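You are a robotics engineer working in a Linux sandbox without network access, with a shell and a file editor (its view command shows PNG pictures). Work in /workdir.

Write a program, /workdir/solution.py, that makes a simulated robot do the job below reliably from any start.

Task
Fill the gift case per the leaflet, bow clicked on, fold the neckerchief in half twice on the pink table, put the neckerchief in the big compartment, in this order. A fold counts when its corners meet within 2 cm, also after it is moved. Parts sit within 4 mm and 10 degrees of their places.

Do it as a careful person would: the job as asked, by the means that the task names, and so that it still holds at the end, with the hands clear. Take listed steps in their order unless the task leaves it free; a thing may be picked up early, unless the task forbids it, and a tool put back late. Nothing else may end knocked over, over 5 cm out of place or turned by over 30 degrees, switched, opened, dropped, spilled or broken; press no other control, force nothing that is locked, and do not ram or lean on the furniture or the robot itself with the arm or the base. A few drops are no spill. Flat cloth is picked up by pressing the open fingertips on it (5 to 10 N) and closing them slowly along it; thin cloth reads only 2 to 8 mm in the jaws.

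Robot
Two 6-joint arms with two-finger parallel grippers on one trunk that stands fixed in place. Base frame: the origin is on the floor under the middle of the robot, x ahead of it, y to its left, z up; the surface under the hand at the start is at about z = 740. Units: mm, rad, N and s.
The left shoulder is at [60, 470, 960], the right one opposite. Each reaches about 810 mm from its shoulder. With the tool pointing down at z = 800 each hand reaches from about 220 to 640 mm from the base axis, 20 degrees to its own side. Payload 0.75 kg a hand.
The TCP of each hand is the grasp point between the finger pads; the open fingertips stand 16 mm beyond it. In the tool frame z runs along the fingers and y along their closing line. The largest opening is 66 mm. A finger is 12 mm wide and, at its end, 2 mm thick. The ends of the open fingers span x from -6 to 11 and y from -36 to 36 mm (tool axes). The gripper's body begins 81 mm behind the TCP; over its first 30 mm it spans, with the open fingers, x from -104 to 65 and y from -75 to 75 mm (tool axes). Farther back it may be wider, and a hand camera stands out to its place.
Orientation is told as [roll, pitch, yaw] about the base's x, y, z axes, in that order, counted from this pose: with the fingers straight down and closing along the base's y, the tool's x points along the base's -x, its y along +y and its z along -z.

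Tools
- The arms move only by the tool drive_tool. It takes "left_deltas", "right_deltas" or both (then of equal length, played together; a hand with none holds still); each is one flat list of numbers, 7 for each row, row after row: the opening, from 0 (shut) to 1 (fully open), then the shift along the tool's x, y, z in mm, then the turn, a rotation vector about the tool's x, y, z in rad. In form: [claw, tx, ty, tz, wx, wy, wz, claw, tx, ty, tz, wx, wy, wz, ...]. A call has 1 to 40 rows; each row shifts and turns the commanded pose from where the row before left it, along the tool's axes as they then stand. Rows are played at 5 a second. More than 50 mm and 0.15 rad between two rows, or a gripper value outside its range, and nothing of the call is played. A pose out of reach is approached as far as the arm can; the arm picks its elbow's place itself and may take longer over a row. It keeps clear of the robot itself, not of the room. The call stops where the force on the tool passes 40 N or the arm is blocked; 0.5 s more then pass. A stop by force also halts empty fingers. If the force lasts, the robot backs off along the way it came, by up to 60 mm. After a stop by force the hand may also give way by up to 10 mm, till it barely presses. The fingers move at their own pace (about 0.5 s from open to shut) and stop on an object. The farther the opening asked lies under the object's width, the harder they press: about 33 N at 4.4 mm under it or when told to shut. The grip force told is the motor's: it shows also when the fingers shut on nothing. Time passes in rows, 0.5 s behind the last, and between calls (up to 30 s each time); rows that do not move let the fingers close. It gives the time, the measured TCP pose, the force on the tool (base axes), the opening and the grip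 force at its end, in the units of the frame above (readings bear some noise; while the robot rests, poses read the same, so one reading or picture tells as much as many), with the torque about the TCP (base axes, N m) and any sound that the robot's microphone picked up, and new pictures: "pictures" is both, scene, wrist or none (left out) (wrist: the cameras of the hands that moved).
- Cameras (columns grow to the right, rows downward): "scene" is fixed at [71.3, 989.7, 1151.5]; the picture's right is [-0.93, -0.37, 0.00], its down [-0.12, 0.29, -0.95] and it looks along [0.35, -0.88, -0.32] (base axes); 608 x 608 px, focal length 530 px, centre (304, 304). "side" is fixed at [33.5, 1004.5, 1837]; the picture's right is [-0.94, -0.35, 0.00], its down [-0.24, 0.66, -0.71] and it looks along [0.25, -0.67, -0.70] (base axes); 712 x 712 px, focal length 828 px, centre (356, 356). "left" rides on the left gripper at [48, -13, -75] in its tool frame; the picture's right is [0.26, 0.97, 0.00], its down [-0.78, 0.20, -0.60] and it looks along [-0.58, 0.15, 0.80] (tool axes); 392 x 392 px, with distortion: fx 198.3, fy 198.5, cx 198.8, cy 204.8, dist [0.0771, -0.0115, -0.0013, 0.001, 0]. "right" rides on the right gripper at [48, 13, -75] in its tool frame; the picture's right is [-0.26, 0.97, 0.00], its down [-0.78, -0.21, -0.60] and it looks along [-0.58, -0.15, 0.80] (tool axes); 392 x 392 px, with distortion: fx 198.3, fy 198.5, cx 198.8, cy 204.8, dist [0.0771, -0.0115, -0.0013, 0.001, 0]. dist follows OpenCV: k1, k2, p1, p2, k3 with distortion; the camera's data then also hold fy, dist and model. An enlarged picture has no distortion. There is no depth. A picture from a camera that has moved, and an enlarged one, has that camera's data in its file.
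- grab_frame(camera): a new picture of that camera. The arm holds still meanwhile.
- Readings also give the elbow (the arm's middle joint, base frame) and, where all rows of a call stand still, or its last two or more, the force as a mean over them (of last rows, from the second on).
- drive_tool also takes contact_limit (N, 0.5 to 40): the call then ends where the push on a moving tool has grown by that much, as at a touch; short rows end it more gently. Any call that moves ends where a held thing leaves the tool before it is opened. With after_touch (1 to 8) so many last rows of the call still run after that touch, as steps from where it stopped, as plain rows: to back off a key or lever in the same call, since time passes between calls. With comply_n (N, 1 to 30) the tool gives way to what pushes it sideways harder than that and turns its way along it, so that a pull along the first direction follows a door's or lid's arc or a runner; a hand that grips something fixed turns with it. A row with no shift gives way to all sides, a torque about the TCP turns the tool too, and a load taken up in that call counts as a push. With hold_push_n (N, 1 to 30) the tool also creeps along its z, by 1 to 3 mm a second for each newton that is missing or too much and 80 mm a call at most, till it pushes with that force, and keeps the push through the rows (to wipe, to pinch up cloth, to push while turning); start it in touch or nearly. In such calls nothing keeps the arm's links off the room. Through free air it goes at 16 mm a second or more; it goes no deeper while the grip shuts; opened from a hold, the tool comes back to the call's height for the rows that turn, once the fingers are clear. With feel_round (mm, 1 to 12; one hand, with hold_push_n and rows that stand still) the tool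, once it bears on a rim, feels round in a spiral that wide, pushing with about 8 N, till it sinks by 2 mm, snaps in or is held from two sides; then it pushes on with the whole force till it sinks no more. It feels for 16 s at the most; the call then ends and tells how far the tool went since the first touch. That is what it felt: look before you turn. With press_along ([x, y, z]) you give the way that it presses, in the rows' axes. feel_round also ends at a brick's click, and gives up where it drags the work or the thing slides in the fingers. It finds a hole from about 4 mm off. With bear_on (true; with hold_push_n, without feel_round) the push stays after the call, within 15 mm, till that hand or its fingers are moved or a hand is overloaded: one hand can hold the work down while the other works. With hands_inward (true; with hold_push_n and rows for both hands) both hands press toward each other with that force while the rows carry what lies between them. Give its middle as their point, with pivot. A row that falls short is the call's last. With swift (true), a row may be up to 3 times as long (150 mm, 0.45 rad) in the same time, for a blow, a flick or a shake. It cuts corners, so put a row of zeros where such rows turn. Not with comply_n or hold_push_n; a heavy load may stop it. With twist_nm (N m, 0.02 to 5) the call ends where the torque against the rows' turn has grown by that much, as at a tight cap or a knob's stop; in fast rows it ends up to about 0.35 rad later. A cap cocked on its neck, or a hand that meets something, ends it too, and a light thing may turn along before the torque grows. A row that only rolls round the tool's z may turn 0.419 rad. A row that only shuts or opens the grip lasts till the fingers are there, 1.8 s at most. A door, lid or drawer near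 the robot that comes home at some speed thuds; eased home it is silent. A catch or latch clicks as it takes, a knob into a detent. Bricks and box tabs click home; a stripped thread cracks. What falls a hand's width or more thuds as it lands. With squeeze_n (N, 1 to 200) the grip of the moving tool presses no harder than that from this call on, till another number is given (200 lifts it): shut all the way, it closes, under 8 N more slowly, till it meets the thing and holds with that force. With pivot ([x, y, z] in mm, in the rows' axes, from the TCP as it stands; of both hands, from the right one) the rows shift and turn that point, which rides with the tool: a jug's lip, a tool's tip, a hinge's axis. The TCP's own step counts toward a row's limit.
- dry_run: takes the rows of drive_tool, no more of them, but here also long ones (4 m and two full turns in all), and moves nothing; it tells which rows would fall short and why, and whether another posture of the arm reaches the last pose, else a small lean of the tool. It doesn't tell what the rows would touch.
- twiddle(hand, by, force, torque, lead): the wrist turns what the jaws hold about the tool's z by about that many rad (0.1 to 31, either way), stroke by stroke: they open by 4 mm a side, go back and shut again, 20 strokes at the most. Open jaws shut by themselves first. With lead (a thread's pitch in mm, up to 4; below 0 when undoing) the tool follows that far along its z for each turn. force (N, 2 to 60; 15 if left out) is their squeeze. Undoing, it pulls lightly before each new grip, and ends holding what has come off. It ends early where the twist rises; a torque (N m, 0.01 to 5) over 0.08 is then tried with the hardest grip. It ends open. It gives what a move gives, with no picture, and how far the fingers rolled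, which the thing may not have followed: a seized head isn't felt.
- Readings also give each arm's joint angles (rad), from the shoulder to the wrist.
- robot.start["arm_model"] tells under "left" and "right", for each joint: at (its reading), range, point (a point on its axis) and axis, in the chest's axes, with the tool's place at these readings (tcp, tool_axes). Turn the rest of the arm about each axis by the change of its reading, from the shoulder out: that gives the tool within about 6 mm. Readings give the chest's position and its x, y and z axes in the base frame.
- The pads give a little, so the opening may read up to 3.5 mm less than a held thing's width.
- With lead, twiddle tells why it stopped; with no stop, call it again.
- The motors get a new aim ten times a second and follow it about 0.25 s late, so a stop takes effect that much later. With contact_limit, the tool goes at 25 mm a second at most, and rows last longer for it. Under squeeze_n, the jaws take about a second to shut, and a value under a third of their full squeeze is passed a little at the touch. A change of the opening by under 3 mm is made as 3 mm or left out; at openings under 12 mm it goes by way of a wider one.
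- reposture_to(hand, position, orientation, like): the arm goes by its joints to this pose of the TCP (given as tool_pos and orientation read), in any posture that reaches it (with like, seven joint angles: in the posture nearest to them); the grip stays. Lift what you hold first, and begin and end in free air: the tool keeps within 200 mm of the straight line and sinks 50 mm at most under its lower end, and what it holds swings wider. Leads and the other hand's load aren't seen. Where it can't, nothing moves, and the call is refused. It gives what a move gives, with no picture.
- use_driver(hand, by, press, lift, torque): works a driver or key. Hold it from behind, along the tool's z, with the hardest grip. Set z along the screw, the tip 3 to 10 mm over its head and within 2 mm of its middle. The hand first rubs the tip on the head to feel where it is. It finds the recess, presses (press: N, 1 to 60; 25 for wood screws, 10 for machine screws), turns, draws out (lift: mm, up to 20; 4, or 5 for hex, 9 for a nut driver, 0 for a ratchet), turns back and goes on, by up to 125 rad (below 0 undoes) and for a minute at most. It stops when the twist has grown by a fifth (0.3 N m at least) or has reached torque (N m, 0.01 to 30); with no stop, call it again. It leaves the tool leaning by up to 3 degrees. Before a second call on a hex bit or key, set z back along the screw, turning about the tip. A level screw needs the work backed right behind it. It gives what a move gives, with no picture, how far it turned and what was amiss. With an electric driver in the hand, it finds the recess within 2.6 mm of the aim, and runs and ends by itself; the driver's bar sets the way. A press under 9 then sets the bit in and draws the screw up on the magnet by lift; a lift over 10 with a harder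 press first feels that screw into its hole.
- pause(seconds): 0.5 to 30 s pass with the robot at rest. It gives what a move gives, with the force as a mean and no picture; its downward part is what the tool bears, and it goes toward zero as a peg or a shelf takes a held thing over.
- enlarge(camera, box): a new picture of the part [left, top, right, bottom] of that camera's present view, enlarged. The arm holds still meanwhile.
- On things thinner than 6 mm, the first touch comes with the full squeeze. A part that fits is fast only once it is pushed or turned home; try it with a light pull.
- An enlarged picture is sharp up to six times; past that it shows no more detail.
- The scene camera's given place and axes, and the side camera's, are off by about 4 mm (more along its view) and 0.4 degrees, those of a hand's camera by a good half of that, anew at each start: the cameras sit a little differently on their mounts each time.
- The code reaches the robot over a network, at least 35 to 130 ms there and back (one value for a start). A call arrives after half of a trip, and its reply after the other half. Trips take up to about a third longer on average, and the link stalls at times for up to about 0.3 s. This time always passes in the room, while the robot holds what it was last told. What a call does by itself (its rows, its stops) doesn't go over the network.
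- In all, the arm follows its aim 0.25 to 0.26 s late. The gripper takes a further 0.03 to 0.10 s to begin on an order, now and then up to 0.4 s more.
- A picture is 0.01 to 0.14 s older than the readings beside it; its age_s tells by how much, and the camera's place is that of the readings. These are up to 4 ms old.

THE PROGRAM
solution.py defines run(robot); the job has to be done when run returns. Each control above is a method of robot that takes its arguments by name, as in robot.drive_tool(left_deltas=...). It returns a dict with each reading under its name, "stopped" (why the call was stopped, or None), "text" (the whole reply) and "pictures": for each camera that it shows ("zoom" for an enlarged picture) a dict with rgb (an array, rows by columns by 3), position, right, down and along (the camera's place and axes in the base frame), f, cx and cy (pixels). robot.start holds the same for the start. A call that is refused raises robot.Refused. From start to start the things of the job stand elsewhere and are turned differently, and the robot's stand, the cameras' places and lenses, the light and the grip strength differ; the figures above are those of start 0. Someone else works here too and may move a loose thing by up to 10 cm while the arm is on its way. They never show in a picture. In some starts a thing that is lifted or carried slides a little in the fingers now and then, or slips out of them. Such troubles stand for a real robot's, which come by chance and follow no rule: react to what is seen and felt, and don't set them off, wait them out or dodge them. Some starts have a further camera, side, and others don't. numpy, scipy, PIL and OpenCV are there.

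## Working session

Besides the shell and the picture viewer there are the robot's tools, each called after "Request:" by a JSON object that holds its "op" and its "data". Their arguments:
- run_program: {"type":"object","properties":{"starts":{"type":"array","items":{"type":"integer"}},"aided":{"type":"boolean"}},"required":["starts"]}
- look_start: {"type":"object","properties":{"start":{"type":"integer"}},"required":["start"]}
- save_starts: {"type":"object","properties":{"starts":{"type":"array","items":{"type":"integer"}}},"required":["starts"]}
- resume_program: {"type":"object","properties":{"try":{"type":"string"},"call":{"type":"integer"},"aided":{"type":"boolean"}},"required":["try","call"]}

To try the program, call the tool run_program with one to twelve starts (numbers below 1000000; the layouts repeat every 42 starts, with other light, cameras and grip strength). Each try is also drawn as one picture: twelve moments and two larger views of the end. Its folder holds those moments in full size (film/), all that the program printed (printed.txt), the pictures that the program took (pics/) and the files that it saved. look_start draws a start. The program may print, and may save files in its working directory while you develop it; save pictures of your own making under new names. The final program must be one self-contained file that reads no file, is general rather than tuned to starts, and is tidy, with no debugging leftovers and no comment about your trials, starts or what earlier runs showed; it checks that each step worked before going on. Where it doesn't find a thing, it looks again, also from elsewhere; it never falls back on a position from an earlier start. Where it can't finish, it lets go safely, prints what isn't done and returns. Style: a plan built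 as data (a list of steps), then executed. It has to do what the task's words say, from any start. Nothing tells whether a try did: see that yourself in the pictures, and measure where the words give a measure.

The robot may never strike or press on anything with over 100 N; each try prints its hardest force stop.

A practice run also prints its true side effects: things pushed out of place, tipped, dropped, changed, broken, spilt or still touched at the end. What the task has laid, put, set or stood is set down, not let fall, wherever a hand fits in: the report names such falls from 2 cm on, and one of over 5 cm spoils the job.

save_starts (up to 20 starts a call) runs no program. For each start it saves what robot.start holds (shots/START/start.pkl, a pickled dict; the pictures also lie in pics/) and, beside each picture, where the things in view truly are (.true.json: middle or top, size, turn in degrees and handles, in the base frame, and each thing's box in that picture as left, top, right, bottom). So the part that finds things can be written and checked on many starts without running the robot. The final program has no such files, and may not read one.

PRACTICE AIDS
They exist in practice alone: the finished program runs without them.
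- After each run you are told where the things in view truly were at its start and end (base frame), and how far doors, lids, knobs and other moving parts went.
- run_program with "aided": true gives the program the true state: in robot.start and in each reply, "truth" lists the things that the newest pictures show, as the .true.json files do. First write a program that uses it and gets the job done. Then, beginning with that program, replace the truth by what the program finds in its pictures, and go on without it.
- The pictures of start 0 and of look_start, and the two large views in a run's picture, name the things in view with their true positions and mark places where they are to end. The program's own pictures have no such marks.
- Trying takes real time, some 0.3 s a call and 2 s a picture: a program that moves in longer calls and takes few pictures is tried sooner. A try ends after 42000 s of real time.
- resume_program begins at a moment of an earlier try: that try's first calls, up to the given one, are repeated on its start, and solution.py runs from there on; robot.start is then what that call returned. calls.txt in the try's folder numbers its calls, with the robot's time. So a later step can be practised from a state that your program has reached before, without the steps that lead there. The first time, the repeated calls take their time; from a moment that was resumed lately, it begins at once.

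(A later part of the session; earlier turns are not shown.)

```bash
cd /workdir; cat tmp/common.py; cat tmp/main11.py; cat src/dev.py; cat tools/b.sh tools/o.sh
```

```text
close = lambda a, b=0: np.r_[np.linspace(a, b, int(abs(a - b) / 3.6) + 1)[1:], b]
def local(tip, yaw, lean=0, roll=0):
    return frame(tip, (0, 0, yaw)) @ frame(turn=(roll, 0, 0)) @ raised(on_top(hand_at((0, 0, 0), 0, lean)), -740)

def shot(world, tag):
    top(world, 'side')
    c = np.array([a.tip() for a in world.arms.values() if a.tip()[2] < 950] or [DEV['corners'].mean(0)])
    return see(world, tag, ['scene'], np.r_[DEV['corners'] + 25, DEV['corners'] - 25, c + 40, c - 40, c - (0, 0, 1) * (c - 740), DEV.get('also', c)])

def quick(robot):
    world = World(robot); DEV['draw'] = False
    L, R = world.arms['left'], world.arms['right']
    for a in (L, R): a.resync()
    find_case(world); views = look_round(world, R)
    top(world, 'side'); c = DEV['corners']; T = frame((*c.mean(0)[:2], 740), (0, 0, heading(c[2] - c[1] + c[3] - c[0])))
    cloth = world.add('neckerchief', CLOTH); world.identify(cloth, views + [world.picture(n) for n in world.fixed_cameras], [(1, T)], on_table(8, 0.03))
    return world, cloth, cloth.pose() @ inv(T), L, R

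def straddle(world, arm, point, inward, op=36, out=8, force=4, roll=1.2):
    """frame: x inward at the edge point"""
    E = frame((*point[:2], 740), (0, 0, inward))
    hs = [local((op / 2 - out, 0, 0), s * -QUARTER, 0, s * np.radians(roll)) for s in (1, -1)]
    P = min((E @ h for h in hs), key=lambda p: strain(arm, p, 30))
    for k in range(3):
        arm.grip = op; travel(world, arm, raised(P, 30)); press_on(arm, P, force)
        grips(world, [arm], close(op), squeeze_n=200); o = arm.tool.opening; t = top(world)
        try: arm.move(raised(P, 12))
        except Trouble: pass
        note('TEST straddle', o, arm.tool.opening, t)
        if arm.tool.opening > 0.5: return E, inv(E) @ P
    raise Trouble('no grasp')

def locate(world, cloth):
    B = cloth.pose()
    views = [world.picture(n) for n in ('left', 'right')] + [world.picture(n, around(cloth, 30)) for n in world.fixed_cameras]
    note('track', world.track(cloth, [x for x in views if x], on_table(2, 0.01)), (inv(B) @ cloth.pose())[:2, 3], np.degrees(turn_of(inv(B) @ cloth.pose())[2]))
    return cloth.pose()

def setup(robot):
    world = World(robot); DEV['draw'] = False; L, R = world.arms['left'], world.arms['right']
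    survey(world); draw_case_near(world); park(world, L)
    cloth = next(n for n in world.things if n.name == 'neckerchief')
    cloth.anchor = cloth.anchor @ yawed(min(spins(4), key=lambda a: abs(turn_of(cloth.pose() @ yawed(a))[2])))
    return world, cloth, L, R

def gaps(world, c):
    note('GAPS', [int(norm(c[i] - c[j])) for i, j in itertools.combinations(range(4), 2)], top(world))
def end_hand(arm, x, y, slant, lean, roll=0):
    s = np.sign(SHOULDERS[arm.side][1])
    return frame((x, s * y, 0), (0, 0, s * slant)) @ frame(turn=(0, roll, 0)) @ crease_hand(arm, 0, lean)

def take_crease(world, cloth, style, tag):
    L, R = world.arms['left'], world.arms['right']; hy = cloth.shape.high[1]; B = cloth.pose(); H, holds, ops = {}, {}, {}
    least = 0.5 if hy < 100 else 0
    for a, (slant, op) in zip((R, L), style):
        slant = np.radians(slant); y = hy + 8 - op / 2 * np.sin(slant) if slant else hy - 14
        x = 4 / np.tan(slant) if slant else 0; roll = 0.7 / op if slant else 0; lo = least * (slant < 1.5)
        lean = next(l for l in np.arange(lo, 1, 0.02) if a.reaches(B @ frame((3, -8, 30)) @ end_hand(a, x, y, slant, l), 0.05))
        H[a] = end_hand(a, x, y, slant, lean, roll); ops[a] = a.grip = op
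        holds[a] = end_hand(a, 0, y - op / 2 * np.sin(slant) * 0.7, slant, lo)
        travel(world, a, lean_into_reach(a, raised(B @ H[a], 80)))
    B = locate(world, cloth); shot(world, tag + 'flat')
    for a, (slant, op) in zip((L, R), style[::-1]):
        for k in range(4):
            a.grip = op if slant or not k else 40; a.move(raised(B @ H[a], 28), step=15); a.resync(); press_on(a, B @ H[a], 6)
            gather([a], 6); o = a.tool.opening
            try: a.move(raised(a.pose(), 20), step=5); a.move(raised(a.pose(), -17), step=5)
            except Trouble: pass
            note('TEST', tag, a.side, slant, o, a.tool.opening, top(world))
            if a.tool.opening > 0.5: break
        if a is L: B = B @ frame((0, op / 2 * np.sin(np.radians(slant)), 0))
        if a is L and style[0][0]: L.move(frame(B[:3, 1] * -0.1) @ L.pose())
    shot(world, tag + 'held')
    return B, holds

def lay(world, holds, A, tag):
    at = lambda x, h: frame((x, A[1, 3], 740 + h))
    carry(holds, [A, raised(A, 50), raised(A, 185), at(215, 175)]); shot(world, tag + 'hang')
    carry(holds, [at(215, 175), at(290, 138), at(370, 105)], 10); shot(world, tag + 'trail')
    carry(holds, [at(370, 105), at(435, 50), at(470, 10)], 10); shot(world, tag + 'laid')
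    grips(world, holds, [18, 18])
    carry(holds, [at(470, 10), at(485, 22), at(485, 120)])
    gaps(world, shot(world, tag + 'free'))
    return at(395, 0)

STYLES = [((0, 66), (0, 66)), ((45, 50), (45, 50)), ((25, 60), (25, 60)), ((90, 40), (45, 50))]
def main(robot):
    v = variant(); world, cloth, L, R = setup(robot)
    edge = min(world.case.pose()[1, 3] - 107 - 46, 20)
    goal = frame((410, edge - 168, 740)); slide(world, cloth, goal @ yawed(0.3 * turn_of(inv(cloth.pose()) @ goal)[2]))
    T = lay(world, *take_crease(world, cloth, STYLES[v], '1')[::-1], '1')
    cloth.shape = HALF_CLOTH; cloth.put(None, T @ yawed(-QUARTER), on_table(10, 0.05)); locate(world, cloth); park(world, L)
    slide(world, cloth, frame((430, edge - 130, 740)), (120, 15, 0)); R.move(within_reach(R, raised(R.pose(), 120)), step=25); locate(world, cloth)
    slide(world, cloth, frame((410, edge - 83, 740)), (0, 15, 0))
    T = lay(world, *take_crease(world, cloth, STYLES[v], '2')[::-1], '2')


import contextlib, pickle, time, os, traceback
np.set_printoptions(precision=2, suppress=True, linewidth=200)
DEV = dict(n=0, t=0.0, moves=[], draw=True, dir='.', last=None)


def note(*words):
    print('%.0f' % DEV['t'], *[('%.2f' % w if isinstance(w, (float, np.floating)) else w.round(1) if isinstance(w, np.ndarray) and w.dtype.kind == 'f' else w) for w in words])


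def record(reply):
    DEV['t'] = reply['time_s']
    if reply['stopped'] or 'short' in reply['text'] or 'measured one' in reply['text']:
        note('STOP', [l[:40] + l[40:].split('as the arm can')[-1][:90] for l in reply['text'].split('\n') if 'stopped in' in l or 'reach' in l])


def trace(view, node, outline, share):
    if not DEV['draw']:
        return
    if not hasattr(view, 'im'):
        DEV['n'] += 1
        view.id = DEV['n']
        view.im = np.clip(view.rgb[..., ::-1], 0, 255).astype(np.uint8).copy()
        view.k = 0
    if len(outline) >= 12:
        view.pose = view.camera.pose()
        off, q = outline.match(2)
        for u, g in zip(outline.pixels, q):
            cv2.circle(view.im, tuple(np.round(u * 16).astype(int)), 6, (0, 255, 0) if g > 0.25 else (255, 255, 0), -1, cv2.LINE_AA, 4)
        view.k += 1
        cv2.putText(view.im, '%s %.2f' % (node.name, share), (3, 14 + 12 * view.k), 0, 0.4, (255, 255, 255), 1)
    cv2.imwrite('%s/v%03d_%s.jpg' % (DEV['dir'], view.id, view.camera.name), view.im, [1, 92])


class Recorder:
    def __init__(self, robot):
        self.robot, self.start, self.Refused, self.log, self.truth = robot, robot.start, robot.Refused, [('start', {}, robot.start)], {}

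    def __getattr__(self, name):
        def call(**k):
            r = getattr(self.robot, name)(**k)
            self.log.append((name, k, r))
            if r.get('truth'):
                new = {t['name'] for t in r['truth']}
                same = DEV.get('truth_t') == DEV['t']
                DEV['truth'] = r['truth'] + [t for t in DEV.get('truth') or [] if t['name'] not in new or (same and t['centre'] not in [u.get('centre') for u in r['truth']] if 'centre' in t else False)]
                DEV['truth_t'] = DEV['t']
            return r
        return call


def devrun(main):
    def go(robot):
        rec = Recorder(robot)
        with contextlib.redirect_stdout(open('out.txt', 'w', buffering=1)):
            try:
                t = time.time()
                main(rec)
            except Exception:
                print(traceback.format_exc())
            finally:
                print('real', time.time() - t, 'cpu', time.process_time())
                pickle.dump(DEV['moves'], open('moves.pkl', 'wb'))
                pickle.dump(DEV.get('shots'), open('shots.pkl', 'wb'))
                pickle.dump([(n, k, {a: ({c: {d: e for d, e in p.items() if d != 'rgb'} for c, p in b.items()} if a == 'pictures' else b) for a, b in r.items()}) for n, k, r in rec.log], open('log.pkl', 'wb'))
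    return go


def compare(world, names=None):
    tr = DEV.get('truth') or []
    c = [t for t in tr if t['name'] == 'gift case']
    if not c:
        return
    M = frame((*c[0]['centre'][:2], 740), (0, 0, np.radians(c[0]['yaw'] + 90))) @ inv(world.case.pose())
    out = []
    for p in world.things:
        T = M @ p.pose()
        ts = [t for t in tr if t['name'] == p.name]
        if names and (p.name not in names or p is not next(x for x in world.parts if x.name == p.name and not x.place)):
            continue
        if ts:
            t = min(ts, key=lambda t: norm(T[:3, 3] - t['centre']))
            n = 360 / getattr(getattr(p, 'kind', None), 'symmetry', 4)
            out.append('%s %s %.0f' % (p.name[:5], (T[:3, 3] - t['centre']).round(1), 0 if n < 20 else (np.degrees(heading(T[:, 0])) - t.get('yaw', 0) + 45) % 90 - 45))
        else:
            out.append('%s @%s %.0f' % (p.name[:7], T[:3, 3].round(), np.degrees(heading(T[:, 0]))))
    note('ERR', '; '.join(out), 'MISSING', [p.name for p in world.parts if p not in world.things])


def snap(world):
    nodes = list(world.cameras.values()) + [a.hand for a in world.arms.values()] + [world.case] + world.racks + world.parts
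    nodes += [n for n in world.things if n not in nodes]
    nodes = [n for n in nodes if isinstance(n, Node)]
    ref = lambda p: None if p is None else p.side if isinstance(p, Tool) else nodes.index(p)
    shapes = {id(v): k for k, v in globals().items() if isinstance(v, Shape)}
    kinds = {id(v): k for k, v in globals().items() if isinstance(v, Kind)}
    places = [a[1] for _, _, a in PLAN if len(a) == 2]
    return dict(mean=world.belief.mean.copy(), cov=world.belief.cov.astype(np.float64), t=DEV['t'], truth=DEV.get('truth'),
                nodes=[dict(name=n.name, parent=ref(n.parent), anchor=n.anchor, slots=n.slots, shape=shapes.get(id(n.shape)), kind=kinds.get(id(getattr(n, 'kind', None))),
                            place=places.index(n.place) if getattr(n, 'place', None) in places else None, thing=n in world.things) for n in nodes],
                arms={s: (a.tool.joints, 0, a.tool.opening, a.grip, ref(a.held) if isinstance(a.held, Node) else None) for s, a in world.arms.items()})


def _develop(self, name, picture, old=World.develop):
    view = old(self, name, picture)
    view.shot = dict(call=len(getattr(self.robot, 'log', [])) - 1, camera=name, fits=[])
    DEV.setdefault('shots', []).append(view.shot)
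    view.shot['state'] = snap(self)
    return view


def _fit(self, views, node, *a, old=World.fit, **k):
    for view in views:
        if hasattr(view, 'shot') and not view.shot['fits']:
            view.shot['state'] = snap(self)
    share = old(self, views, node, *a, **k)
    for view in views:
        if hasattr(view, 'shot'):
            view.shot['fits'].append((int(node.slots[0]), node.name, share))
    return share


World.develop, World.fit = _develop, _fit


def true_misfit(part, place):
    tr = DEV.get('truth') or []
    c = [t for t in tr if t['name'] == 'gift case']
    ts = [t for t in tr if t['name'] == part.name]
    if not c or not ts:
        return None
    M = inv(frame((*c[0]['centre'][:2], 740), (0, 0, np.radians(c[0]['yaw'] + 90))))
    t = min(ts, key=lambda t: norm(apply(M, t['centre']) - place.local[:3, 3]))
    return '%s yaw %s tilt %s case %s %s' % ((apply(M, t['centre']) - place.local[:3, 3]).round(1), t['yaw'], t.get('tilt'), c[0]['centre'][:2], c[0]['yaw'])


def all_steps(robot, first=0, last=99):
    world = DEV['world'] = World(robot)
    for name, f, a in PLAN[:2] + PLAN[max(first, 2):last]:
        note('STEP', name)
        if not carry_out(world, name, f, a):
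            return note('FAILED', name)


def see(world, tag='', cams=None, r=None):
    """dev: true corners, and a zoomed picture round them"""
    c = DEV.get('corners')
    pts = None if c is None else np.r_[c + 60, c - 60, [a.tip() for a in world.arms.values() if norm(a.tip() - c.mean(0)) < 330] or c] if r is None else r
    for cam in cams or world.fixed_cameras[-1:]:
        v = world.picture(cam, pts)
        DEV['k'] = DEV.get('k', 0) + 1
        cv2.imwrite('c%02d_%s.jpg' % (DEV['k'], tag), np.clip(v.rgb[..., ::-1], 0, 255).astype(np.uint8))
    t = [t for t in DEV.get('truth') or [] if t['name'] == 'neckerchief']
    if t:
        t = t[0]
        c = DEV['corners'] = np.array(t['own_corners'], float)
        note('SEE', tag, (c - (0, 0, 740)).astype(int).tolist(), t.get('lies_open'), t['top_z'] - 740, [a.tool.opening for a in world.arms.values()], {k: v for k, v in t.items() if k not in ('name', 'centre', 'corners', 'top_z', 'own_corners', 'lies_open', 'box')})
        return c


def variant():
    for k in range(99):
        try:
            os.mkdir('/workdir/tmp/var/%d' % k)
            note('VARIANT', k)
            return k
        except FileExistsError:
            pass


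def grips(world, arms, gs, **k):
    r = world.robot.drive_tool(**{a.side + '_deltas': [v for g in gs for v in (g / 66, *[0] * 6)] for a in arms}, **k)
    for a in arms:
        a.read(r)
        a.grip = gs[-1]


def top(world, cam='right'):
    t = [t for t in world.robot.grab_frame(camera=cam)['truth'] if t['name'] == 'neckerchief'][0]
    DEV['corners'] = np.array(t['own_corners'], float)
    return int(t['top_z'] - 740)
# build dev solution with a main from stdin
rm -rf tmp/var; mkdir tmp/var; cat src/s*.py src/dev.py > solution.py; cat >> solution.py; echo 'run = devrun(main)' >> solution.py; python3 -c "exec(open('solution.py').read())"
n=$(ls runs | tail -1 | cut -d_ -f1); for d in runs/${n}_*; do echo == $d; grep -E "$1" $d/out.txt | cut -c1-${2:-400}; grep -A30 Traceback $d/out.txt | grep -v "^ *[~^]" | tail -5 | head -3; done
```

```bash
cd /workdir; cat src/s1*.py src/s2*.py src/s3*.py src/s5*.py
```

```text
"""Fill the gift case, fold the neckerchief twice and lay it in the big compartment.

All things are known by shape and colour only.  Their places, and the errors of the arms and
cameras, are estimated together from outlines in the pictures.  Units: mm, rad, N.
"""
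import copy
import functools
import itertools

import cv2
import numpy as np
from numpy.linalg import inv, norm
from scipy.spatial import ConvexHull
from scipy.spatial.transform import Rotation

# ---------------------------------------------------------------------------------------------
# Geometry and kinematics
# ---------------------------------------------------------------------------------------------

TABLE_Z = 740.0
UP = np.array([0.0, 0.0, 1.0])
TOOL_DOWN = np.diag([-1.0, 1.0, -1.0, 1.0])
FINGERTIP = np.array([4.5, 0.0, 16.0])
FULL_OPENING = 66.0

SHOULDERS = {"left": np.array([60.0, 470.0, 960.0]), "right": np.array([60.0, -470.0, 960.0])}
LINKS = np.array([[0, 0, 0], [0, 0, 0], [59.5, 0, 300], [0, 0, 0], [0, 0, 300], [0, 0, 199.75]])
AXES = np.eye(3)[[2, 1, 1, 2, 1, 2]]
JOINT_MIN = np.array([-3.05, -1.81, 0.45, -3.05, 0.15, -3.05])
JOINT_MAX = np.array([3.05, 1.22, 2.9, 3.05, 2.19, 3.05])


class Trouble(Exception):
    """A step did not work out."""


def frame(shift=(0, 0, 0), turn=(0, 0, 0)):
    pose = np.eye(4)
    pose[:3, :3] = cv2.Rodrigues(np.array(turn, float))[0]
    pose[:3, 3] = shift
    return pose


def yawed(angle):
    return frame(turn=(0, 0, angle))


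def raised(pose, height):
    return frame((0, 0, height)) @ pose


def apply(pose, points):
    return np.asarray(points, float) @ pose[:3, :3].T + pose[:3, 3]


def turn_of(pose):
    return Rotation.from_matrix(pose[:3, :3]).as_rotvec()


def heading(vector):
    return np.arctan2(vector[1], vector[0])


def unit(vector):
    return vector / (norm(vector, axis=-1, keepdims=True) + 1e-12)


def between(start, end, count):
    """Evenly spaced poses after start, up to end."""
    shift, turn = end[:3, 3] - start[:3, 3], turn_of(inv(start) @ end)
    return [frame(shift * k / count) @ start @ frame(turn=turn * k / count) for k in range(1, count + 1)]


def line(start, end, step, turn_step=0.1):
    shift, turn = end[:3, 3] - start[:3, 3], turn_of(inv(start) @ end)
    return between(start, end, int(max(norm(shift) / step, norm(turn) / turn_step)) + 1)


def link_frames(side, joints):
    frames = [frame(SHOULDERS[side])]
    for link, axis, angle in zip(LINKS, AXES, joints):
        frames.append(frames[-1] @ frame(link, axis * angle))
    return frames[1:]


def joints_for(side, pose):
    """Elbow-up joint angles for a tool pose; beyond reach the arm comes out straight."""
    wrist = pose[:3, 3] - LINKS[5, 2] * pose[:3, 2] - SHOULDERS[side]
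    upper, fore, crank = norm(LINKS[2]), LINKS[4, 2], np.arctan2(LINKS[2, 0], LINKS[2, 2])
    bend = np.arccos(np.clip((wrist @ wrist - upper ** 2 - fore ** 2) / (2 * upper * fore), -1, 1))
    waist = heading(wrist)
    shoulder = (np.arctan2(norm(wrist[:2]), wrist[2]) - crank
                - np.arctan2(fore * np.sin(bend), upper + fore * np.cos(bend)))
    elbow = bend + crank
    rest = (yawed(waist) @ frame(turn=(0, shoulder + elbow, 0))).T @ pose
    return np.array([waist, shoulder, elbow, heading(rest[:, 2]), np.arccos(np.clip(rest[2, 2], -1, 1)),
                     np.arctan2(rest[2, 1], -rest[2, 0])])


def joint_axes(frames):
    return np.array([f[:3, :3] @ axis for f, axis in zip(frames, AXES)]), np.array([f[:3, 3] for f in frames])


def gravity_torques(frames):
    axes, origins = joint_axes(frames)
    torques = np.zeros(6)
    for link, mass, centre in ((1, 0.8, (20, 0, 220)), (3, 0.7, (0, 0, 170)), (5, 0.9, (-10, 0, -110))):
        arms = apply(frames[link], centre) - origins
        torques[:link + 1] += (9.81e-3 * mass * (arms[:, 0] * axes[:, 1] - arms[:, 1] * axes[:, 0]))[:link + 1]
    return torques


# ---------------------------------------------------------------------------------------------
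# What things look like
# ---------------------------------------------------------------------------------------------

# Mean and spread of (red over green, blue over green, brightness), as logarithms, in a picture
# that is balanced on the table top.
TABLE_RGB = np.array([195.0, 152.0, 143.0])
COLOURS = {
    "table": ((0.23, -0.055, -0.08), (0.04, 0.035, 0.2)),
    "wood": ((0.28, -0.19, -1.0), (0.075, 0.05, 0.27)),
    "cream": ((0.055, -0.125, 0.15), (0.035, 0.04, 0.2)),
    "gold": ((0.29, -0.7, -0.55), (0.08, 0.14, 0.35)),
    "rack": ((0.04, -0.01, -0.72), (0.06, 0.035, 0.35)),
    "ply": ((0.24, -0.34, -0.4), (0.05, 0.055, 0.4)),
    "card": ((0.085, -0.1, -0.2), (0.05, 0.04, 0.3)),
    "black": ((0.09, -0.06, -1.28), (0.06, 0.04, 0.25)),
    "green": ((-0.22, -0.28, -0.6), (0.16, 0.08, 0.3)),
    "blue": ((-0.04, 0.32, -0.75), (0.14, 0.14, 0.3)),
    "rose": ((0.9, 0.25, -0.62), (0.2, 0.09, 0.25)),
    "amber": ((0.47, -0.92, -0.7), (0.1, 0.22, 0.25)),
    "red": ((1.08, 0.1, -0.95), (0.28, 0.08, 0.35)),
    "paper": ((0.05, -0.07, 0.18), (0.04, 0.045, 0.2)),
    "purple": ((0.31, 0.32, -0.2), (0.09, 0.2, 0.25)),
}
PALE = {"cream", "card", "paper"}


def block(xs, ys, zs):
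    return np.array(list(itertools.product(xs, ys, zs)), float)


def wall(xs, ys, height, radius):
    """A block whose top and upright edges are rounded."""
    points = []
    for rise, swing in itertools.product(np.radians([0, 30, 60, 90]), np.radians([0, 45, 90])):
        dx, dy, dz = radius * (1 - np.array([np.cos(rise) * np.cos(swing), np.cos(rise) * np.sin(swing),
                                             np.sin(rise)]))
        points.append(block((xs[0] + dx, xs[1] - dx), (ys[0] + dy, ys[1] - dy), (0, height - dz)))
    return np.vstack(points)


def turned(profile, centre=(0, 0), sides=20):
    """A round solid from (radius, height) pairs."""
    angles = np.arange(sides) * 2 * np.pi / sides
    return np.array([(centre[0] + r * np.cos(a), centre[1] + r * np.sin(a), z) for r, z in profile for a in angles])


class Shape:
    """A union of convex solids, each given as (corner points, colour name or None)."""

    def __init__(self, solids):
        self.points = np.vstack([points for points, _ in solids])
        self.colours = np.array([colour or "" for _, colour in solids], "U8")
        self.low, self.high = self.points.min(0), self.points.max(0)
        self.middle, self.radius = (self.low + self.high) / 2, norm(self.high - self.low) / 2
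        planes, edges, self.first_planes, first_point = [], [], [], 0
        for solid, (points, _) in enumerate(solids):
            hull = ConvexHull(points)
            _, firsts, faces = np.unique(hull.equations.round(5) + 0.0, axis=0, return_index=True,
                                         return_inverse=True)
            faces = faces.ravel() + len(planes)
            self.first_planes.append(len(planes))
            planes += list(hull.equations[firsts])
            for (face, corner), other in np.ndenumerate(hull.neighbors):
                if faces[face] < faces[other]:
                    ends = np.delete(hull.simplices[face], corner) + first_point
                    edges.append([*ends, faces[face], faces[other], solid])
            first_point += len(points)
        self.planes, self.edges = np.array(planes), np.array(edges)

    def distances(self, points):
        """From each point to each solid; negative inside, too small off its corners."""
        return np.maximum.reduceat(points @ self.planes[:, :3].T + self.planes[:, 3], self.first_planes, 1)

    def cast(self, origin, rays):
        """How far each ray goes till it meets a solid, and which one that is."""
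        slopes = rays @ self.planes[:, :3].T + 1e-12
        reach = -(self.planes[:, :3] @ origin + self.planes[:, 3]) / slopes
        enter = np.maximum.reduceat(np.where(slopes < 0, reach, -np.inf), self.first_planes, 1)
        leave = np.minimum.reduceat(np.where(slopes > 0, reach, np.inf), self.first_planes, 1)
        enter[(enter >= leave) | (enter <= 0)] = np.inf
        return enter.min(1), enter.argmin(1)


def centred(x, y, z):
    return block((-x / 2, x / 2), (-y / 2, y / 2), (-z / 2, z / 2))


def bottle(liquid, cap):
    return Shape([(turned([(19, -45), (19, 12.5), (12, 20)]), liquid),
                  (turned([(12.4, 20), (12.4, 42.5), (11.7, 44.3), (10, 45)]), cap)])


def petal(profile, width, eighths):
    """A flat solid from (radius, height) pairs, turned by so many eighths of a circle."""
    return apply(yawed(eighths * np.pi / 4), [(r, y, z) for r, z in profile for y in (-width / 2, width / 2)])


def fingers(opening):
    """Both fingers in the tool frame."""
    blade = np.vstack([block((-0.65, 9.7), (0, 0.25), (16,)), block((20.1,), (3.7, 22.5), (-35,)),
                       block((-25.9,), (7, 11), (-55,))])
    knuckle = np.vstack([block((21.4 + 7.1 * np.cos(a),), (9.6, 25), (-48.8 + 7.1 * np.sin(a),))
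                         for a in np.radians([-10, 20, 50, 80, 110, 150, 200])])
    root = np.vstack([block((28.2,), (9.1, 26), (-49.8,)), block((-29,), (6, 25), (-55, -70)),
                      block((23,), (9.1, 27), (-70,))])
    return Shape([((points + (0, opening / 2, 0)) * (1, side, 1), colour) for side in (1, -1)
                  for points, colour in ((blade, "black"), (knuckle, "black"), (root, None))])


# The case's frame lies on the table under its middle; x points to the wall with pin and clip.
FLOOR, RIM, PIN_X, CLIP_Y = 6.0, 36.0, 138.6, -60.0
CASE = Shape([(block((-135, 135), (-100, 100), (0, FLOOR)), "cream"),
              (wall((-142, -135), (-107, 107), RIM, 2.5), "wood"), (wall((135, 142), (-107, 107), RIM, 2.5), "wood"),
              (wall((-142, 142), (-107, -100), RIM, 2.5), "wood"), (wall((-142, 142), (100, 107), RIM, 2.5), "wood"),
              (turned([(2.5, RIM), (2.5, 43), (1.5, 44)], (PIN_X, 0), 12), "gold"),
              (block((135, 142), (-89, -31), (RIM, 50)), "gold")]
             + [(block((-135, -131), (y + 2.4 * s, y + 5.4 * s), (FLOOR, 34)), "wood")
                for y in (-50, 0, 50) for s in (1, -1)]
             + [(block((-79 + 2.9 * s, -79 + 5.9 * s), (96 * end, 100 * end), (FLOOR, 34)), "wood")
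                for end in (1, -1) for s in (1, -1)])
LONG_RACK = Shape([(block((-110, 110), (-18, 18), (0, 18)), "rack")])
SHORT_RACK = Shape([(block((-34, 34), (-66, 66), (0, 18)), "rack")])
LEAFLET = Shape([(np.vstack([block((0, 5), (-210, 210), (0,)), block((122, 127), (-210, 210), (265,))]), "paper"),
                 (np.vstack([block((8, 193), (-170, 170), (0,)), block((118,), (-170, 170), (230,))]), None)])
TABLE = Shape([(block((205, 955), (-900, 900), (TABLE_Z - 40, TABLE_Z)), "table")])
STAND = Shape([(block((-300, 160), (-700, 700), (760, 840)), None)])

# Each loose part's frame lies in its middle.
LONG_DIVIDER = Shape([(centred(199, 5, 38), "ply")]
                     + [(block((x - 5.4, x + 5.4), (2.5 * face, 6.5 * face), (-19, 9)), "wood")
                        for x in (-50, 0, 50) for face in (1, -1)])
SHORT_DIVIDER = Shape([(centred(53, 4, 38), "ply")])
CLOTH, HALF_CLOTH, QUARTER_CLOTH = (Shape([(block((-x, x), (-y, y), (0, z)), "purple")])
                                    for x, y, z in ((170, 170, 1.1), (170, 85, 2.2), (85, 85, 4.4)))
CARD = Shape([(centred(50, 2, 42), "card")])
BOW = Shape([(turned([(8.1, -12), (8.1, 0)]), "red")]
            + [(petal([(3, 1.5), (12.5, -1.9), (16.5, -0.4), (19.2, 2.6), (17.8, 5), (13.4, 4.7)], 8.2, k), "red")
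               for k in range(8)]
            + [(petal([(3, 0), (14.4, 0.4), (15.4, 9.6), (13.9, 13), (7.8, 14.8), (0, 9.8)], 0.6, k + 0.5), "red")
               for k in range(8)])

# The arm's bulk, by the link that carries it.
ARM_SHAPES = {1: Shape([(block((-35, 35), (-50, 50), (-120, 80)), None), (block((-20, 20), (-25, 25), (0, 300)), None)]),
              3: Shape([(block((-28, 28), (-48, 48), (-25, 110)), None), (block((-24, 24), (-30, 30), (110, 315)), None)]),
              5: Shape([(block((-33, 33), (-80, 80), (-102, -70)), None), (block((-28, 28), (-32, 32), (-205, -102)), None),
                        (block((-118, -25), (-26, 26), (-148, -97)), None), (block((49, 70), (-25, 25), (-102, -76)), None)])}


# ---------------------------------------------------------------------------------------------
# Where things are: one Kalman filter over all poses and all errors of the arms and cameras
# ---------------------------------------------------------------------------------------------

def on_table(shift, turn):
    """The spread of a pose that can only slide and turn on a level surface."""
    return shift, shift, 0, 0, 0, turn


def twists(axes, origins):
    """Motions (velocity at the base origin, spin) for turns about the given lines."""
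    return np.c_[np.cross(origins, axes), axes].T


def free_twists(axes, origin):
    return np.c_[np.r_[axes, np.zeros((3, 3))], twists(axes.T, origin)]


class Belief:
    def __init__(self):
        self.mean, self.cov = np.zeros(0), np.zeros((0, 0))

    def add(self, spread):
        slots = np.arange(len(spread)) + len(self.mean)
        self.mean, self.cov = np.pad(self.mean, (0, len(spread))), np.pad(self.cov, (0, len(spread)))
        self.loosen(slots, spread)
        return slots

    def clone(self, slots):
        order = np.r_[np.arange(len(self.mean)), slots]
        self.mean, self.cov = self.mean[order], self.cov[np.ix_(order, order)]
        return np.arange(len(order) - len(slots), len(order))

    def loosen(self, slots, spread):
        self.cov[slots, slots] += np.square(spread)

    def measure(self, slopes, surprise, noise):
        gain = self.cov @ slopes / (slopes @ self.cov @ slopes + noise ** 2)
        self.mean, self.cov = self.mean + gain * surprise, self.cov - np.outer(gain, slopes @ self.cov)

    def fade(self, slots, spread, keep=0.0):
        """Keeps only a share of what is known about these slots."""
        self.mean[slots] *= keep
        self.cov[slots] *= keep
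        self.cov[:, slots] *= keep
        self.loosen(slots, np.array(spread) * np.sqrt(1 - keep ** 2))


class Node:
    """An uncertain pose, relative to a parent or to the base."""

    def __init__(self, belief, parent, anchor, spread, shape=None, name=""):
        self.belief, self.parent, self.anchor, self.shape, self.name = belief, parent, anchor, shape, name
        self.slots = belief.add(spread)

    def put(self, parent, anchor, spread):
        self.parent, self.anchor = parent, anchor
        self.belief.fade(self.slots, spread)

    def loosen(self, spread):
        self.belief.loosen(self.slots, spread)

    def local(self):
        change = self.belief.mean[self.slots]
        return frame(self.anchor[:3, 3] + change[:3], change[3:]) @ frame(-self.anchor[:3, 3]) @ self.anchor

    def pose(self):
        return self.parent.pose() @ self.local() if self.parent else self.local()

    def motions(self):
        """How the pose moves with each number of the belief."""
        motions = self.parent.motions() if self.parent else np.zeros((6, len(self.belief.mean)))
        axes = self.parent.pose()[:3, :3] if self.parent else np.eye(3)
        motions[:, self.slots] = free_twists(axes, self.pose()[:3, 3])
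        return motions


class Tool:
    """Where a hand truly is: its joint readings, corrected for their offsets and a displaced mount."""
    WOBBLE = (0.5, 0.5, 0.4, 0.0025, 0.0025, 0.002)

    def __init__(self, belief, side):
        self.belief, self.side = belief, side
        self.offsets = belief.add([0.03, 0.025, 0.025, 0.04, 0.04, 0.04])
        self.mount = Node(belief, None, frame(SHOULDERS[side]), (9, 9, 5, 0.008, 0.008, 0))
        self.wobble = belief.add(self.WOBBLE)
        self.joints, self.opening = np.zeros(6), FULL_OPENING

    def read(self, reply):
        pose = frame(reply[self.side + "_tool_pos"],
                     Rotation.from_euler("xyz", reply[self.side + "_orientation"]).as_rotvec()) @ TOOL_DOWN
        joints = joints_for(self.side, pose)
        self.belief.fade(self.wobble, self.WOBBLE, 0.8 * np.exp(-norm(joints - self.joints) / 0.7))
        self.joints, self.opening = joints, reply[self.side + "_opening"]

    def errors(self):
        """The corrections at the arm's foot, in its joints and at its tip."""
        mean = self.belief.mean
        return (self.mount.local() @ frame(-SHOULDERS[self.side]), mean[self.offsets],
                frame(*mean[self.wobble].reshape(2, 3)))

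    def frames(self):
        foot, offsets, tip = self.errors()
        frames = [foot @ f for f in link_frames(self.side, self.joints + offsets)]
        return frames[:-1] + [frames[-1] @ tip]

    def pose(self):
        return self.frames()[-1]

    def motions(self):
        frames, motions = self.frames(), self.mount.motions()
        motions[:, self.offsets] = twists(*joint_axes(frames))
        motions[:, self.wobble] = free_twists(frames[-1][:3, :3], frames[-1][:3, 3])
        return motions

    def feel_height(self, point, surprise):
        """Takes in that this point of the hand is so much higher than was believed."""
        self.belief.measure(np.r_[UP, np.cross(point, UP)] @ self.motions(), surprise, 0.7)

    def readings_at(self, pose):
        """What the joints read when the hand truly is at pose."""
        foot, offsets, tip = self.errors()
        return joints_for(self.side, inv(foot) @ pose @ inv(tip)) - offsets


# ---------------------------------------------------------------------------------------------
# Moving an arm
# ---------------------------------------------------------------------------------------------

class Arm:
    """Drives one soft arm: each joint is aimed past its goal by its sag and its friction."""
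    SAG = np.array([0, -0.0025, -0.0015, -0.024, -0.005, 0])
    PLAY = np.array([0.0018, 0.0023, 0.001, 0.0024, 0.003, 0.0025])
    PLAY_PER_LOAD = np.array([0, 0.0015, 0.0013, 0, 0.004, 0])
    GIVE = 0.0028  # rad for each N m

    def __init__(self, robot, belief, side):
        self.robot, self.side, self.tool = robot, side, Tool(belief, side)
        self.hand = Node(belief, self.tool, np.eye(4), np.zeros(6), name=side + " hand")
        self.grip, self.bias, self.held, self.heard = FULL_OPENING, np.zeros(6), None, ""
        self.read(robot.start)
        self.command, self.in_step = self.tool.joints, False

    def read(self, reply):
        if self.hand.shape is None or abs(reply[self.side + "_opening"] - self.tool.opening) > 0.05:
            self.hand.shape = fingers(reply[self.side + "_opening"])
        self.tool.read(reply)
        self.force = np.array(reply[self.side + "_ft_force"])
        self.heard += str(reply.get("heard", ""))

    def pose(self):
        return self.tool.pose()

    def shapes(self):
        frames = self.tool.frames()
        return [(shape, frames[link]) for link, shape in [*ARM_SHAPES.items(), (5, self.hand.shape)]]

    def tip(self):
        return apply(self.pose(), FINGERTIP)

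    def reaches(self, pose, margin=0.03):
        joints = self.tool.readings_at(pose)
        return bool((joints > JOINT_MIN + margin).all() and (joints < JOINT_MAX - margin).all())

    def friction(self, joints):
        """The middle and half the width of the band of commands in which the joints stay there."""
        load = gravity_torques(link_frames(self.side, joints))
        return joints + self.bias + self.SAG * load, self.PLAY + self.PLAY_PER_LOAD * abs(load)

    def aims(self, path):
        """Commands that first take up the play and then lead the joints along the path."""
        middle, play = self.friction(self.tool.joints)
        lead, last, aims = np.clip((self.command - middle) / play, -1, 1), self.tool.joints, []
        for joints in path:
            lead = np.clip(lead + (joints - last) / 0.001, -1, 1)
            if not aims:
                aims.append(middle + 0.8 * lead * play)
            middle, play = self.friction(joints)
            aims.append(middle + lead * play)
            last = joints
        return np.clip(aims, JOINT_MIN - 0.1 * (JOINT_MIN > 0), JOINT_MAX)

    def follow(self, path, grips=None, learn=0.0, **options):
        """Runs through joint readings; learn is how much of the final miss goes into the bias."""
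        drive({self: path}, {self: grips}, **options)
        self.bias = np.clip(self.bias + learn * (path[-1] - self.tool.joints), -0.025, 0.025)

    def move(self, pose, step=8.0, learn=0.0, **options):
        """Goes in a straight line, by step mm a row."""
        self.follow([self.tool.readings_at(p) for p in line(self.pose(), pose, step)], learn=learn, **options)

    def settle(self, pose, tolerance=1.2, point=FINGERTIP, height=4.5):
        """Lines the point of the tool up over its goal.  It sinks with each try, to keep the play on one side."""
        for attempt in range(5):
            goal = within_reach(self, raised(pose, height * (1 - attempt / 4)))
            self.move(goal, learn=0.5 if attempt else 0.75)
            miss = apply(self.pose(), point) - apply(goal, point)
            if norm(miss * (1, 1, 0.5)) < tolerance * (1 + attempt / 5):
                break
        note("settle", attempt, miss, turn_of(self.pose() @ inv(goal)) * 1e3)  # DEV

    def push(self, force, path=None):
        """Pushes on what the hand touches with the given force, and keeps that up along the poses of a path."""
        def bent(joints, share=1.0):
            frames = link_frames(self.side, joints)
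            axes, origins = joint_axes(frames)
            return joints + share * self.GIVE * np.cross(axes, frames[-1][:3, 3] - origins) @ force / 1000

        if path is None:
            self.follow([bent(self.tool.joints, share) for share in (0.4, 0.7, 1, 1)])
        else:
            self.follow([bent(self.tool.readings_at(pose)) for pose in path])

    def set_grip(self, opening, **options):
        self.grip = opening
        self.read(self.robot.drive_tool(**{self.side + "_deltas": [opening / FULL_OPENING] + [0] * 6}, **options))

    def resync(self):
        """Makes the robot's commanded pose equal to ours again; in free air only."""
        self.command, self.in_step = np.clip(self.friction(self.tool.joints)[0], JOINT_MIN, JOINT_MAX), True
        pose = link_frames(self.side, self.command)[-1]
        angles = Rotation.from_matrix((pose @ TOOL_DOWN)[:3, :3]).as_euler("xyz")
        self.read(self.robot.reposture_to(hand=self.side, position=pose[:3, 3].tolist(), orientation=angles.tolist()))


def drive(paths, grips, **options):
    """Plays equally long joint paths on one or both arms, with an opening for each step if given."""
    rows = {arm: [] for arm in paths}
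    for k, aims in enumerate(zip(*[arm.aims(path) for arm, path in paths.items()])):
        legs = [[link_frames(arm.side, joints)[-1] for joints in (arm.command, aim)] for arm, aim in zip(paths, aims)]
        count = max(len(line(*leg, 48, 0.145)) for leg in legs)
        for arm, aim, (start, end) in zip(paths, aims, legs):
            arm.command = aim
            if k and grips.get(arm) is not None:
                arm.grip = grips[arm][k - 1]
            shift, turn = (inv(start) @ end)[:3, 3] / count, turn_of(inv(start) @ end) / count
            rows[arm] += [[arm.grip / FULL_OPENING, *apply(frame(turn=-turn * i), shift), *turn] for i in range(count)]
    play(rows, **options)


def play(rows, **options):
    """Sends equally many rows of drive_tool to one or both arms."""
    robot, count = next((arm.robot, len(own)) for arm, own in rows.items())
    for first in range(0, count, 40):
        deltas = {arm.side + "_deltas": np.ravel(own[first:first + 40]).tolist() for arm, own in rows.items()}
        reply = robot.drive_tool(**deltas, **options)
        for arm in rows:
            arm.grip = deltas[arm.side + "_deltas"][-7] * FULL_OPENING
            arm.read(reply)
        record(reply)  # DEV
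        if reply["stopped"] or "now the measured one" in reply["text"] or "out of reach" in reply["text"]:
            for arm in rows:
                arm.command, arm.in_step = arm.tool.joints, False
            raise Trouble("the arm was stopped")
```

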